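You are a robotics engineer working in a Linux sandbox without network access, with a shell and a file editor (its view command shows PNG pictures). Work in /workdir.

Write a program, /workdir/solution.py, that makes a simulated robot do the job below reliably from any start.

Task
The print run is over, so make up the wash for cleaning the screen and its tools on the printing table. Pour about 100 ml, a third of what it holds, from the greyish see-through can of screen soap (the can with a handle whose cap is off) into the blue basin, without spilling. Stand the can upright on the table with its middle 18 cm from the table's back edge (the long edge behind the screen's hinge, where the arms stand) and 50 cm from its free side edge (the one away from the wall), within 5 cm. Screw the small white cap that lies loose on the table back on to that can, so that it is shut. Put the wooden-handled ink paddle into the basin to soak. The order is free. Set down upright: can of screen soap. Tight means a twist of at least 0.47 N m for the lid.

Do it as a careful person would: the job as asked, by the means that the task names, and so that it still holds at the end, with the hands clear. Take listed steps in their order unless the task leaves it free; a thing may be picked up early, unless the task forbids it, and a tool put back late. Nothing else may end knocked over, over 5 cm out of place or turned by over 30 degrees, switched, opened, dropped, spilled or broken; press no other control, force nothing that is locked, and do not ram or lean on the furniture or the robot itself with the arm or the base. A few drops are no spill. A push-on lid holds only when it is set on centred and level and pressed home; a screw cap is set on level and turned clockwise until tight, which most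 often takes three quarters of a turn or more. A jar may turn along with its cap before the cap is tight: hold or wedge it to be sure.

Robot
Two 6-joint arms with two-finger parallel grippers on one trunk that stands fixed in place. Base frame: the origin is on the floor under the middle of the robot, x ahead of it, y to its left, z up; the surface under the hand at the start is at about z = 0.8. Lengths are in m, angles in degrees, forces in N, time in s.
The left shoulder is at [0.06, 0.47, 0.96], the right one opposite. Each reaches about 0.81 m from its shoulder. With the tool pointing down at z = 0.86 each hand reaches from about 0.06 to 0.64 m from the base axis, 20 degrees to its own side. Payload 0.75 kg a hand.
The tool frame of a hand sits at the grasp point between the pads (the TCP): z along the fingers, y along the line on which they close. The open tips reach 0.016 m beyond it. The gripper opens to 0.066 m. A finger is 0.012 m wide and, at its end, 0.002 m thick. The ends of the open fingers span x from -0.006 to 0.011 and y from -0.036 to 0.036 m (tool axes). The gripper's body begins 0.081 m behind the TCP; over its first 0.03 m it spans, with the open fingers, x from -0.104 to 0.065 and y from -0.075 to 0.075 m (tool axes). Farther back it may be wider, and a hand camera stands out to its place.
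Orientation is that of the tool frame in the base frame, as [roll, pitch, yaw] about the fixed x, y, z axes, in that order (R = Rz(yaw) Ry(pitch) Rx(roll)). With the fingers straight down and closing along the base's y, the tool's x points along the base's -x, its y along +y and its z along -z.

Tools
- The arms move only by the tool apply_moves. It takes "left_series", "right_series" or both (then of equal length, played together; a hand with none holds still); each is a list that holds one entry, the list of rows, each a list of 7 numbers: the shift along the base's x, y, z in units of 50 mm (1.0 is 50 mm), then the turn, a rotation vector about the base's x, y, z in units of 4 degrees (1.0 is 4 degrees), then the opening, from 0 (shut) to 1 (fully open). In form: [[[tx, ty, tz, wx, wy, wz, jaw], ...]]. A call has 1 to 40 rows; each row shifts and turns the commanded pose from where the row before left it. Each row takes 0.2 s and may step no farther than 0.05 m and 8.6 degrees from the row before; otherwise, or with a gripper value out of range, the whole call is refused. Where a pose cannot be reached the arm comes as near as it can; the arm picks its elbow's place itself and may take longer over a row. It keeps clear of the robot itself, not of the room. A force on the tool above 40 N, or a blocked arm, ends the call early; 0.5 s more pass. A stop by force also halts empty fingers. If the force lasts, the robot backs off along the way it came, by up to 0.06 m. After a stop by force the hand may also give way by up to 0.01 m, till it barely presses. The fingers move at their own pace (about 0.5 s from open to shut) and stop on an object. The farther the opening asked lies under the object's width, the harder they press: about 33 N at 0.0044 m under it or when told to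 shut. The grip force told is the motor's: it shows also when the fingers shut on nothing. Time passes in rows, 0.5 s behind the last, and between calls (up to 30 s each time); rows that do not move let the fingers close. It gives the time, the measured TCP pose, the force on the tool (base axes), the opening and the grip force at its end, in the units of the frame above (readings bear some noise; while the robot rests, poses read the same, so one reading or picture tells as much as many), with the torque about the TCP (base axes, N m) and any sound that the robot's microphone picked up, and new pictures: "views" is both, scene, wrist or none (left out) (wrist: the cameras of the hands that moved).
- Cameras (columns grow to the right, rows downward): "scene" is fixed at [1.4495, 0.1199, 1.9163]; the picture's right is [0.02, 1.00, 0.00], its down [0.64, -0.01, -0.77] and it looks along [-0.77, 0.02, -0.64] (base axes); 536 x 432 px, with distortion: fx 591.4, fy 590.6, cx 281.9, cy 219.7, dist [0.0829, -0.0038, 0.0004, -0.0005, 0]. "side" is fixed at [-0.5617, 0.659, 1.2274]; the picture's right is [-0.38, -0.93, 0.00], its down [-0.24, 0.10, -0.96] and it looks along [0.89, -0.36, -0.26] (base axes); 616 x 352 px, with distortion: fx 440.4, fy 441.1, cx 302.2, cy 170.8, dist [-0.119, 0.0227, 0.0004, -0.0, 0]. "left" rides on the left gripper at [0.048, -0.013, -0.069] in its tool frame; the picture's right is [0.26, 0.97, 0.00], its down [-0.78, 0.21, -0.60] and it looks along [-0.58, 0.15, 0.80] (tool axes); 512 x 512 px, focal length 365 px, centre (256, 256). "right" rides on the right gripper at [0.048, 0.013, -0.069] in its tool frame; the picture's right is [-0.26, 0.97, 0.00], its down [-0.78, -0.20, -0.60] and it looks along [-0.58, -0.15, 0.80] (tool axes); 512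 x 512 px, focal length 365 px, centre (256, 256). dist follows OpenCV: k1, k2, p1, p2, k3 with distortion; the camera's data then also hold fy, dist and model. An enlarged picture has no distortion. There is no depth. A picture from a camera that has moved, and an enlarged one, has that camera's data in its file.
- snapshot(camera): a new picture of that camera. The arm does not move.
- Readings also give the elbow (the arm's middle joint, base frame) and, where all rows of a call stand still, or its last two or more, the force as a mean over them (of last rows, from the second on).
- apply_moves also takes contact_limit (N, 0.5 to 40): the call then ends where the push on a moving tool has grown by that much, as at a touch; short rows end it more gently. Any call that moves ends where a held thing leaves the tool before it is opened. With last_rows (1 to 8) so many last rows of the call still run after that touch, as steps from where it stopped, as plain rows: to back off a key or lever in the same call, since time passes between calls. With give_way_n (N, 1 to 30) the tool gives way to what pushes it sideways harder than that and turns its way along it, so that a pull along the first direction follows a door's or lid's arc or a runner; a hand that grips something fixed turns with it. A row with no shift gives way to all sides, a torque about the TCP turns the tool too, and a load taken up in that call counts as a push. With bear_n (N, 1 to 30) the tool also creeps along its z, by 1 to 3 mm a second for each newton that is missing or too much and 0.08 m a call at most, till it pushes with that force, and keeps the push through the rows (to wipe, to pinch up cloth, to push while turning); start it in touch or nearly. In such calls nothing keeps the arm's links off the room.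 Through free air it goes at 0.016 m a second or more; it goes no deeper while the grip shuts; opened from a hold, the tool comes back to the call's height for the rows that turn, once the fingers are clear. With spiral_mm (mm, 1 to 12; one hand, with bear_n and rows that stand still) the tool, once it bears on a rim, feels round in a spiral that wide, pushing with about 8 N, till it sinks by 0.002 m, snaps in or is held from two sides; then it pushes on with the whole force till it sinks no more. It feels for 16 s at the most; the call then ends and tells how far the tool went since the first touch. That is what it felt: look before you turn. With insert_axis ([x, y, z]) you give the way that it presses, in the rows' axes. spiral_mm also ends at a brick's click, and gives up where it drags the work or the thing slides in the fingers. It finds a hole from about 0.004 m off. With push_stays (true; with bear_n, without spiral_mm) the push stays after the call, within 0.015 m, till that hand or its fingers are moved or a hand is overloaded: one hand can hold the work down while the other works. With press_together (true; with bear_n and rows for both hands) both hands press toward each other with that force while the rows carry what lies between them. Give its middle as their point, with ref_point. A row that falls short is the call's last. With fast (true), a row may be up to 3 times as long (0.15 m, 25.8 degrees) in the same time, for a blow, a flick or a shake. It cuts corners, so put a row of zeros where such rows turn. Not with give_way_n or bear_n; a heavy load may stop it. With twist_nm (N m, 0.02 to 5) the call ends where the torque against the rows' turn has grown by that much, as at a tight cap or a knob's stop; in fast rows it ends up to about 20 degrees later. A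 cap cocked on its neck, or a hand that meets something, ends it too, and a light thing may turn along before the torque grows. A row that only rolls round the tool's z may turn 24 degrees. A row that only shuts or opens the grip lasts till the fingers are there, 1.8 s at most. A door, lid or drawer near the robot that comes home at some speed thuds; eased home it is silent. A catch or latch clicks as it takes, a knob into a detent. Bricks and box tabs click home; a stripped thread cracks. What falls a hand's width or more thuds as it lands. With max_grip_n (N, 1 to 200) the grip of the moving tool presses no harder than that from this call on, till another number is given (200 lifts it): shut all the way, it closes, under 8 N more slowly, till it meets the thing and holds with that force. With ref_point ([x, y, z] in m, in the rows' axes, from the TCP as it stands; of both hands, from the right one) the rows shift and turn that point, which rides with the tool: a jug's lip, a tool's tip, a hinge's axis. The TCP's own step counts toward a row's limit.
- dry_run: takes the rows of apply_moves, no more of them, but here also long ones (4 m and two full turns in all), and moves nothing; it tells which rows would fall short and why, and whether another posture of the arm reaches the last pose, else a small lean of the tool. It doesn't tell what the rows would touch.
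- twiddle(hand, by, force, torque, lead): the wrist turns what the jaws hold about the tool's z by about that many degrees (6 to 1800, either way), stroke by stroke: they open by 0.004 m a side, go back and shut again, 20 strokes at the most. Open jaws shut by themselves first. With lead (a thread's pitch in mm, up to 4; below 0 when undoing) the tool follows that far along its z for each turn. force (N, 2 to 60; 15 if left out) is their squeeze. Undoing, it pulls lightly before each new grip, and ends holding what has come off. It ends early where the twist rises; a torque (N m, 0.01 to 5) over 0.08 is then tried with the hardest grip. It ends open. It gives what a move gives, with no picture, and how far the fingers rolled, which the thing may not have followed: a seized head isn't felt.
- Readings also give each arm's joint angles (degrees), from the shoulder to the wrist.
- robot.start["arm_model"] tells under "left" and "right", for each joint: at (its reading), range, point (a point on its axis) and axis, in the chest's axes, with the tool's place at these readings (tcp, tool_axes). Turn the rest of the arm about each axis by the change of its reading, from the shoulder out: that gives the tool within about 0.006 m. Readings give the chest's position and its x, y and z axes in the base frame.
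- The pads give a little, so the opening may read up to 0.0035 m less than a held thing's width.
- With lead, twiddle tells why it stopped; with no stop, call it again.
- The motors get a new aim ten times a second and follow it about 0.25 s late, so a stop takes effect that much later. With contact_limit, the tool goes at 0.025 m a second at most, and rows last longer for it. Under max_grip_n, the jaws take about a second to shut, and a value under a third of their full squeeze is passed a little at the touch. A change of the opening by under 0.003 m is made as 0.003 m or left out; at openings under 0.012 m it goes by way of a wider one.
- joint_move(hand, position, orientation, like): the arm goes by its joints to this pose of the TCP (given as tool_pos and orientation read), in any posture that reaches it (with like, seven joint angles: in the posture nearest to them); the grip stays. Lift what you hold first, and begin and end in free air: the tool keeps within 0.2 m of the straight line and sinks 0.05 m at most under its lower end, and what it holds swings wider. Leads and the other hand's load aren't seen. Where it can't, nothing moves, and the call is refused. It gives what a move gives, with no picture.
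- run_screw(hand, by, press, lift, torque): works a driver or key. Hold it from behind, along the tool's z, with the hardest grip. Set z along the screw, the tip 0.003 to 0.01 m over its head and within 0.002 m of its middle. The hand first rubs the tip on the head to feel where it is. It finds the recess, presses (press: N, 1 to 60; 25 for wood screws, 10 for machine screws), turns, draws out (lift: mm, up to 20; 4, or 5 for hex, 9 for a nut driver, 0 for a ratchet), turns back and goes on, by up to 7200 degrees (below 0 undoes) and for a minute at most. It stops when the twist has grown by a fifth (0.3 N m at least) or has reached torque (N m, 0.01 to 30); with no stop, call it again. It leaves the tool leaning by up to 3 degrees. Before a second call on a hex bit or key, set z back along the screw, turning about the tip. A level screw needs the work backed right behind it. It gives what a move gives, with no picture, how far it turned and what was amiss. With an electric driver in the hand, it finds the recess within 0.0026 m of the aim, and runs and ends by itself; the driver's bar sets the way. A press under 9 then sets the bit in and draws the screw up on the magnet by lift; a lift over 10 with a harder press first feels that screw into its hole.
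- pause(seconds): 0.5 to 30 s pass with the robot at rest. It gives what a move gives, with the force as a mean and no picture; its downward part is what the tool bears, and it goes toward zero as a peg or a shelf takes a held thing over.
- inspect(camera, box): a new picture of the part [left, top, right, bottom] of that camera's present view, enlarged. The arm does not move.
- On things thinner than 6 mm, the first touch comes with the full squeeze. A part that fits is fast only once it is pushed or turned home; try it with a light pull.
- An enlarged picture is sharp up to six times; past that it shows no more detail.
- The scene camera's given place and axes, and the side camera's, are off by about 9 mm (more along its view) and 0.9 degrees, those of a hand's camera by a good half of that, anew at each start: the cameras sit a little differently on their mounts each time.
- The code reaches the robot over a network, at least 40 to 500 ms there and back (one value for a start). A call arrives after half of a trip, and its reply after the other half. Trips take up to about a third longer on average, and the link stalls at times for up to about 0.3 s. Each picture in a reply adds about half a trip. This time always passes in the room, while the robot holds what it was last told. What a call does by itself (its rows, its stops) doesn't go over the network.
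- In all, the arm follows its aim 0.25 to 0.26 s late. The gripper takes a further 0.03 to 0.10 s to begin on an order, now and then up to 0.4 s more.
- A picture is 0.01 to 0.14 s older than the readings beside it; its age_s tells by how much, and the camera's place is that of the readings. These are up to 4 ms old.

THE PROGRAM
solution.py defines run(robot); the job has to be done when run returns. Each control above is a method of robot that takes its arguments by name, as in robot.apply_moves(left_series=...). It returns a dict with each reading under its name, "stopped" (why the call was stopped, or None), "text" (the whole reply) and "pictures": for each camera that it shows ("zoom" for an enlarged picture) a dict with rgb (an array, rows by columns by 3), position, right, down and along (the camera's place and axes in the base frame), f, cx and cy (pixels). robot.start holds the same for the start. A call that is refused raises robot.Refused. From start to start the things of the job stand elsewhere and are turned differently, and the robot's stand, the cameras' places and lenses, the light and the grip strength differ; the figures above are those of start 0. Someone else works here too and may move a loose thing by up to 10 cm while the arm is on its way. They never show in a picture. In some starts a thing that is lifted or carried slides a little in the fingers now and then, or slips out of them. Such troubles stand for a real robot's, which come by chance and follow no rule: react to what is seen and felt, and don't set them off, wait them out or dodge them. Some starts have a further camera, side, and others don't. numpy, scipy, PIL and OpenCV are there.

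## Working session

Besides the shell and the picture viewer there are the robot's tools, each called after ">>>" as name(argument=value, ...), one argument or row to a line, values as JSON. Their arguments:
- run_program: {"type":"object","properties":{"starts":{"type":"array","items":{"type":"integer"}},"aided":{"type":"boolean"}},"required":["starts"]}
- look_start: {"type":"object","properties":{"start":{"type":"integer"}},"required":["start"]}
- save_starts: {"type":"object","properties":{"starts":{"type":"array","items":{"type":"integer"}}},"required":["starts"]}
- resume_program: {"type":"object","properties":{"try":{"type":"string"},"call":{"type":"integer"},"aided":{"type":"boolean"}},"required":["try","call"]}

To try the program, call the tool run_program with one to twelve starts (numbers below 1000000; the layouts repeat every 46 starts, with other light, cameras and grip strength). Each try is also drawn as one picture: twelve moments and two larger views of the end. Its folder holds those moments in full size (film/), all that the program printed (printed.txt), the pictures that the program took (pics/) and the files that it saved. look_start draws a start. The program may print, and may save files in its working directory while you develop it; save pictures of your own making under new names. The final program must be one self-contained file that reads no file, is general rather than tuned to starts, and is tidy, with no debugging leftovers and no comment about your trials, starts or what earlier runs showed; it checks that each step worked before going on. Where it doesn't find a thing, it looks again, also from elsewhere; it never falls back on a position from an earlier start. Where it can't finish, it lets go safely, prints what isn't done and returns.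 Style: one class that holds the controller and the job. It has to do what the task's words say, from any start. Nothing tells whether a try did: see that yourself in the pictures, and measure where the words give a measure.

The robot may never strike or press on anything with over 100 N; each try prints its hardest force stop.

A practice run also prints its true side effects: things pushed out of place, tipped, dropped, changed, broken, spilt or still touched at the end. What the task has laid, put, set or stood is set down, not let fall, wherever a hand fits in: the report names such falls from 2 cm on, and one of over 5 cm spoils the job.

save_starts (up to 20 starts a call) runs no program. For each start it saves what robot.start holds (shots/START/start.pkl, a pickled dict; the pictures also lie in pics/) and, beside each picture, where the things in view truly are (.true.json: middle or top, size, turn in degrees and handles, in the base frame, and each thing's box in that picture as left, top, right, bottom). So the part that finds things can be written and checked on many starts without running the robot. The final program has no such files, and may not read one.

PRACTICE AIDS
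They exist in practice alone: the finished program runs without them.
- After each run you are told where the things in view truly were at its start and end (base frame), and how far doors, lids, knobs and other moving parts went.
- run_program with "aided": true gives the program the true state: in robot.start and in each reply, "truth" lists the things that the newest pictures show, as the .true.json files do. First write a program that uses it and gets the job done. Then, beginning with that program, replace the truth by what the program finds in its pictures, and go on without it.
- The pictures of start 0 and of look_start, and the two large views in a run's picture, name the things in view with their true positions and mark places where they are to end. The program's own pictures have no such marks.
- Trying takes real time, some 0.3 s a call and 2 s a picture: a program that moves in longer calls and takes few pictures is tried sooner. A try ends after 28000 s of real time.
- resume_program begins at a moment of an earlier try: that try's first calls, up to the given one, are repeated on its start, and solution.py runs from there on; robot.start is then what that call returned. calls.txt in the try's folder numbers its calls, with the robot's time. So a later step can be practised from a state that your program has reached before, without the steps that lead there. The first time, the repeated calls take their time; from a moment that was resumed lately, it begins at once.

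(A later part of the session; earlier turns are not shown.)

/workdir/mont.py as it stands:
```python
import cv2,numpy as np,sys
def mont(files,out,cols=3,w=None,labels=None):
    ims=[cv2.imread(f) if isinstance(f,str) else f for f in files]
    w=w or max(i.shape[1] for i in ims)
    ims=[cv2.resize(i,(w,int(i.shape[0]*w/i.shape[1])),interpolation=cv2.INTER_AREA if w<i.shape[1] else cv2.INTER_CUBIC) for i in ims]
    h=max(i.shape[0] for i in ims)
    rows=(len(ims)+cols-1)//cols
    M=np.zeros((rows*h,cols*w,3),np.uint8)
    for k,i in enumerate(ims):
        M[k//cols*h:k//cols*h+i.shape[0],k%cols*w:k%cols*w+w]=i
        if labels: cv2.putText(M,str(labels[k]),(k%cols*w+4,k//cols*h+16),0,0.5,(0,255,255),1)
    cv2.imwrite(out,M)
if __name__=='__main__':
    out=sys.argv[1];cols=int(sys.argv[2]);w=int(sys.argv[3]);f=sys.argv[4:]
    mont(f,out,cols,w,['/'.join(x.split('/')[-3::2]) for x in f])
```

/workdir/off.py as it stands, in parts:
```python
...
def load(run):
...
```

View /workdir/v/a.png

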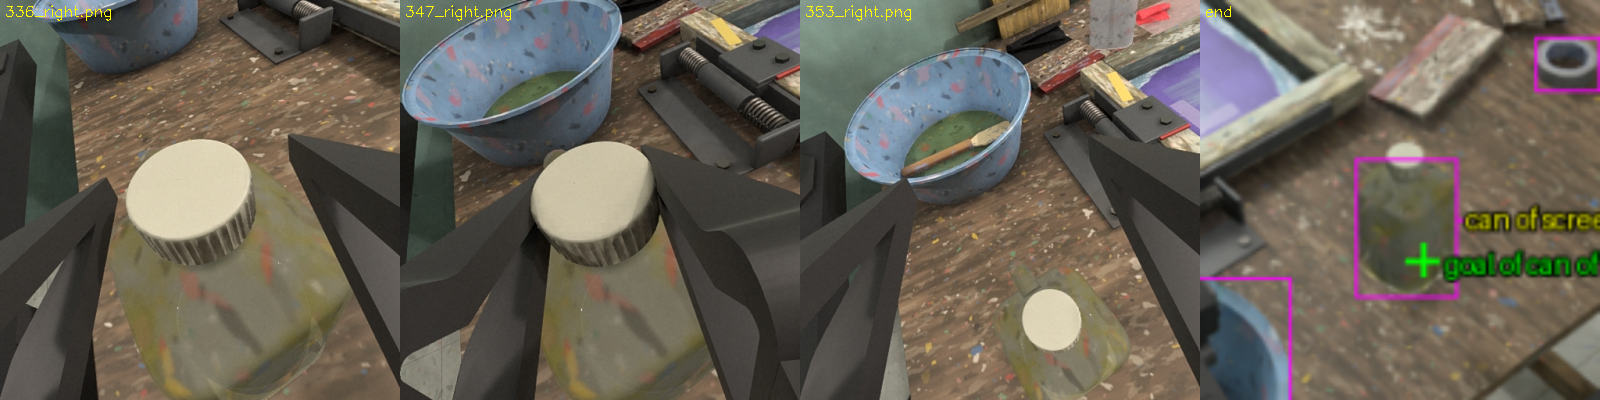

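View /workdir/v/b.png

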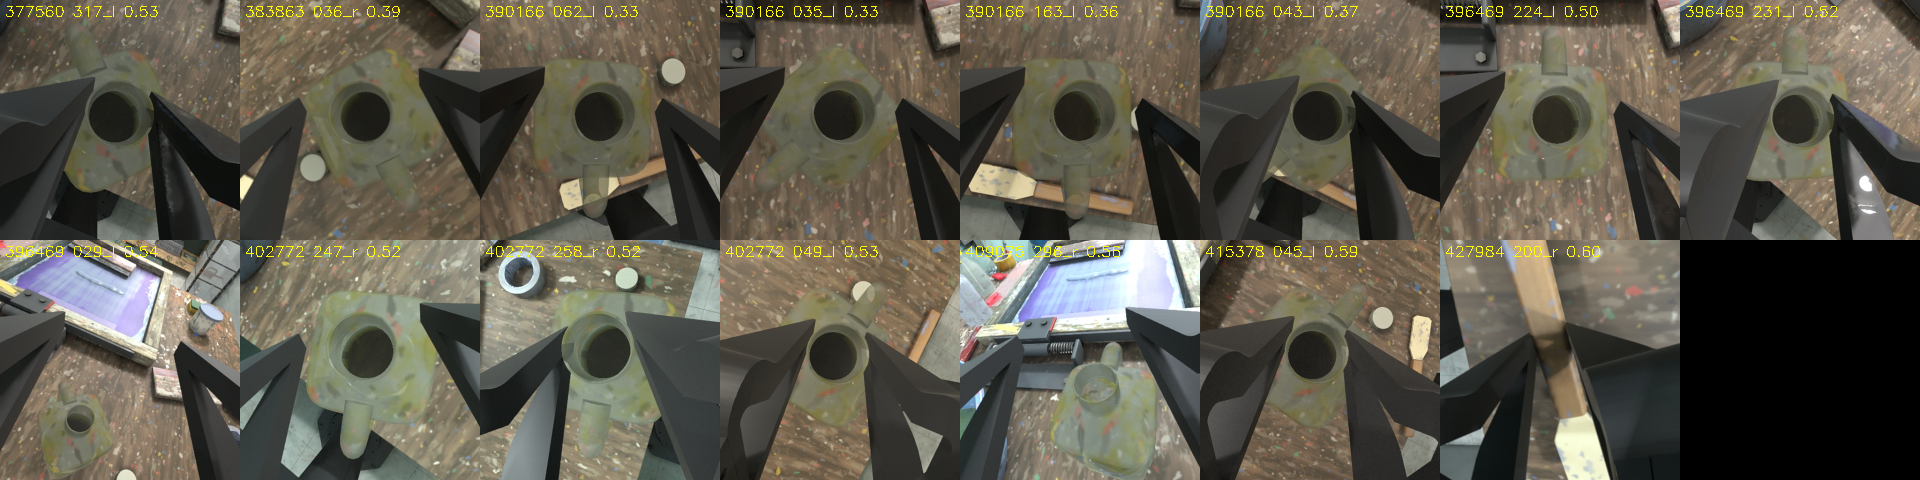

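```bash
cd /workdir && cat > q66.py <<'EOF'
import glob,json,cv2,numpy as np
from mont import mont
ims=[];lab=[]
for r in sorted(glob.glob('runs/044_*')):
    fs=sorted(glob.glob(r+'/pics/*_left.png')+glob.glob(r+'/pics/*_right.png'))
    for i,f in enumerate(fs):
        j=json.load(open(f[:-3]+'json'))
        if i>10 and 'right.png' in f and np.linalg.norm(np.array(j['position'])-[.23,-.36,1.23])<.06 and all('left.png' in g for g in fs[i-4:i]):
            for g in fs[i-7:i-4]: ims.append(cv2.imread(g)); lab.append('%s %s'%(r[-6:],g.split('/')[-1][:5]))
mont(ims,'v/b.png',6,300,lab)
EOF
python3 q66.py
```

```text
(no output)
```

View /workdir/v/b.png

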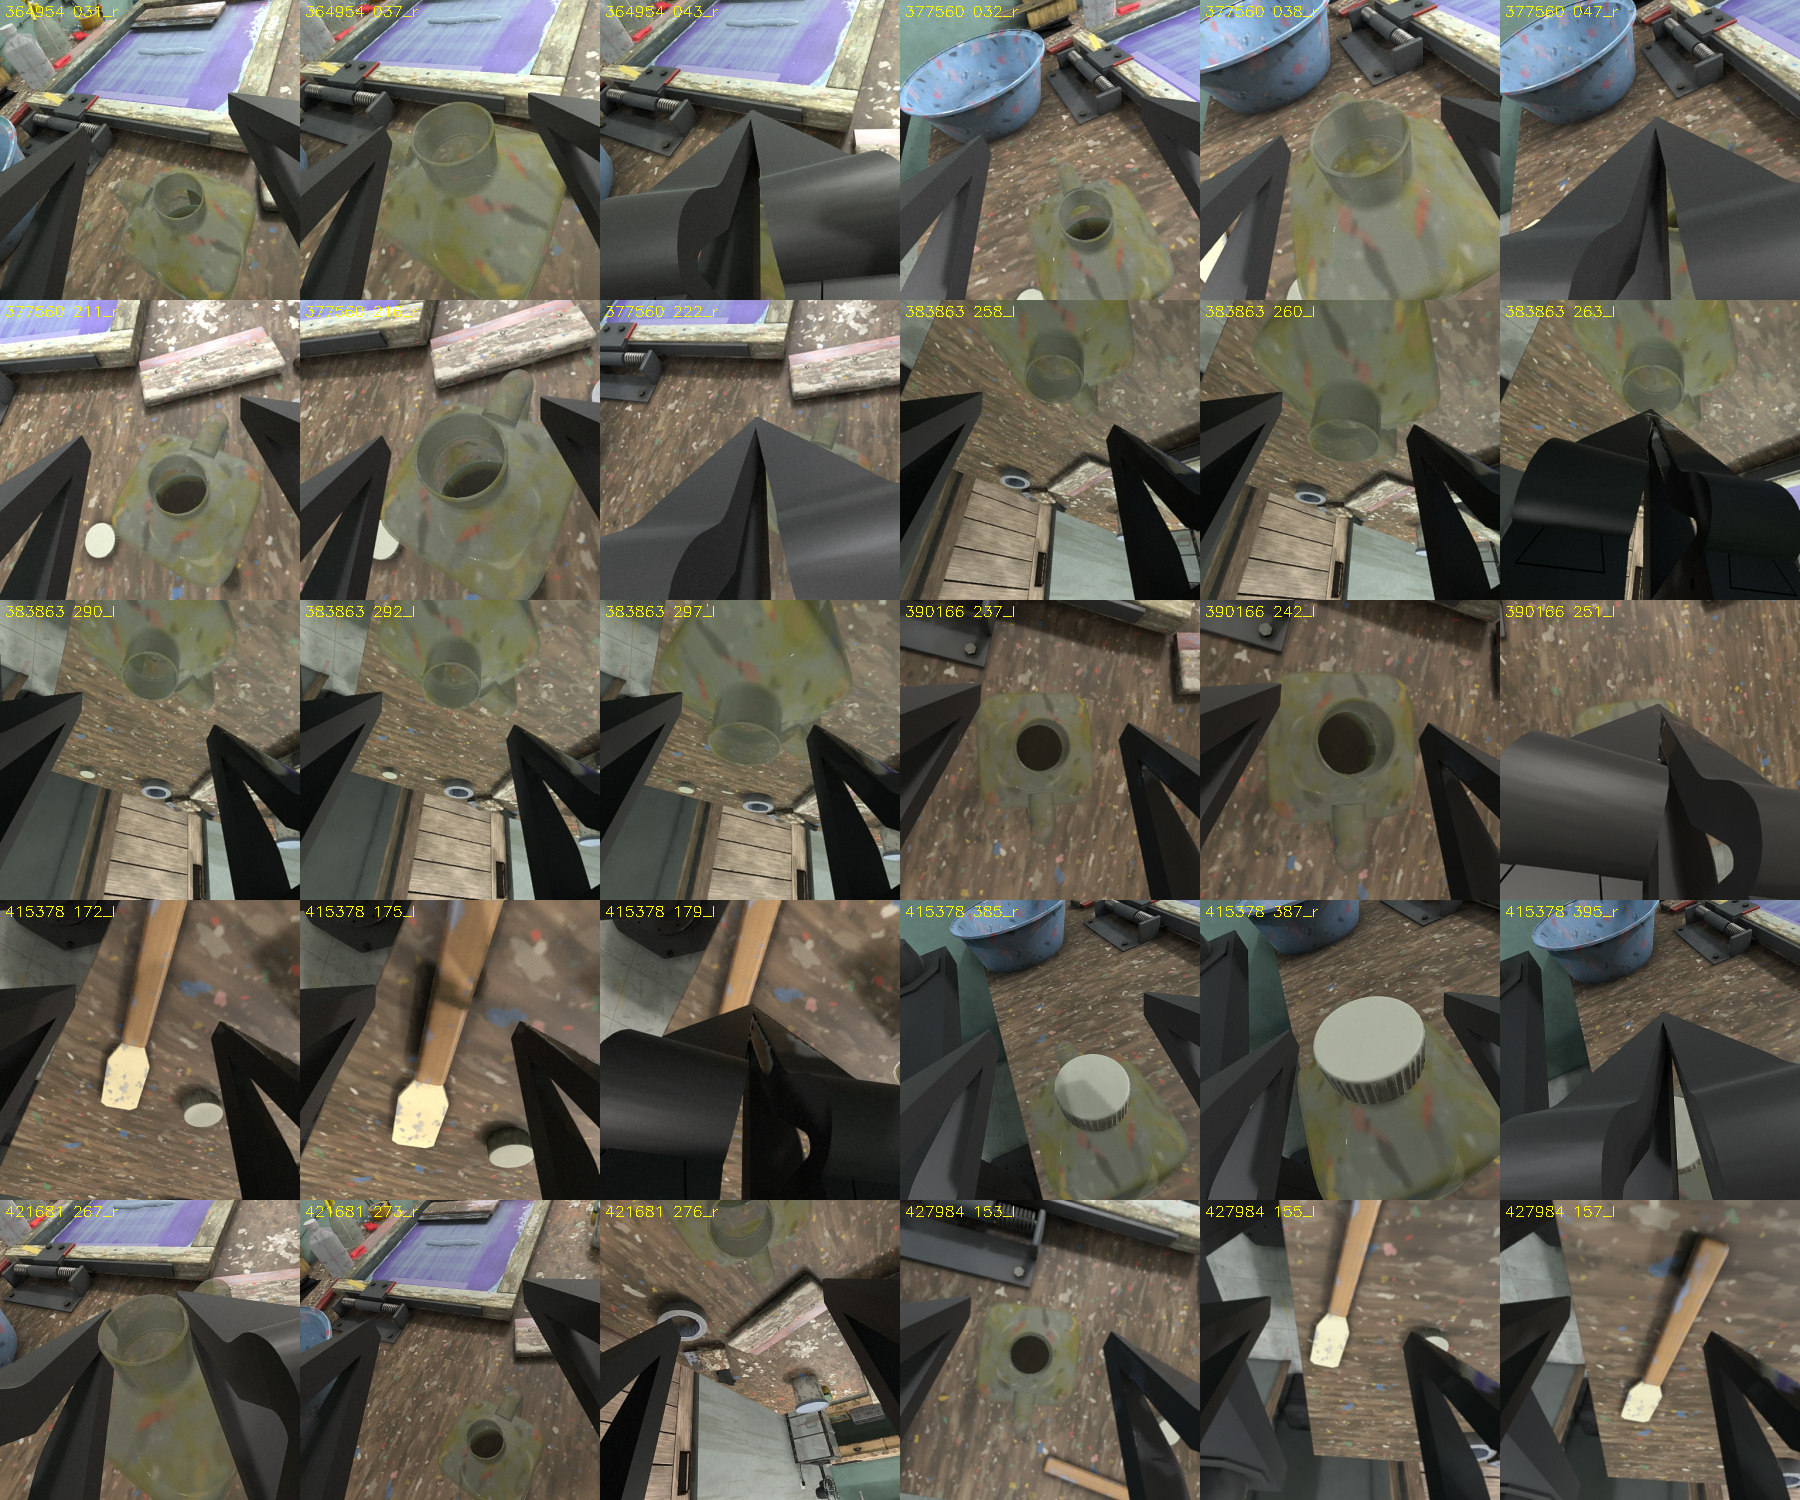

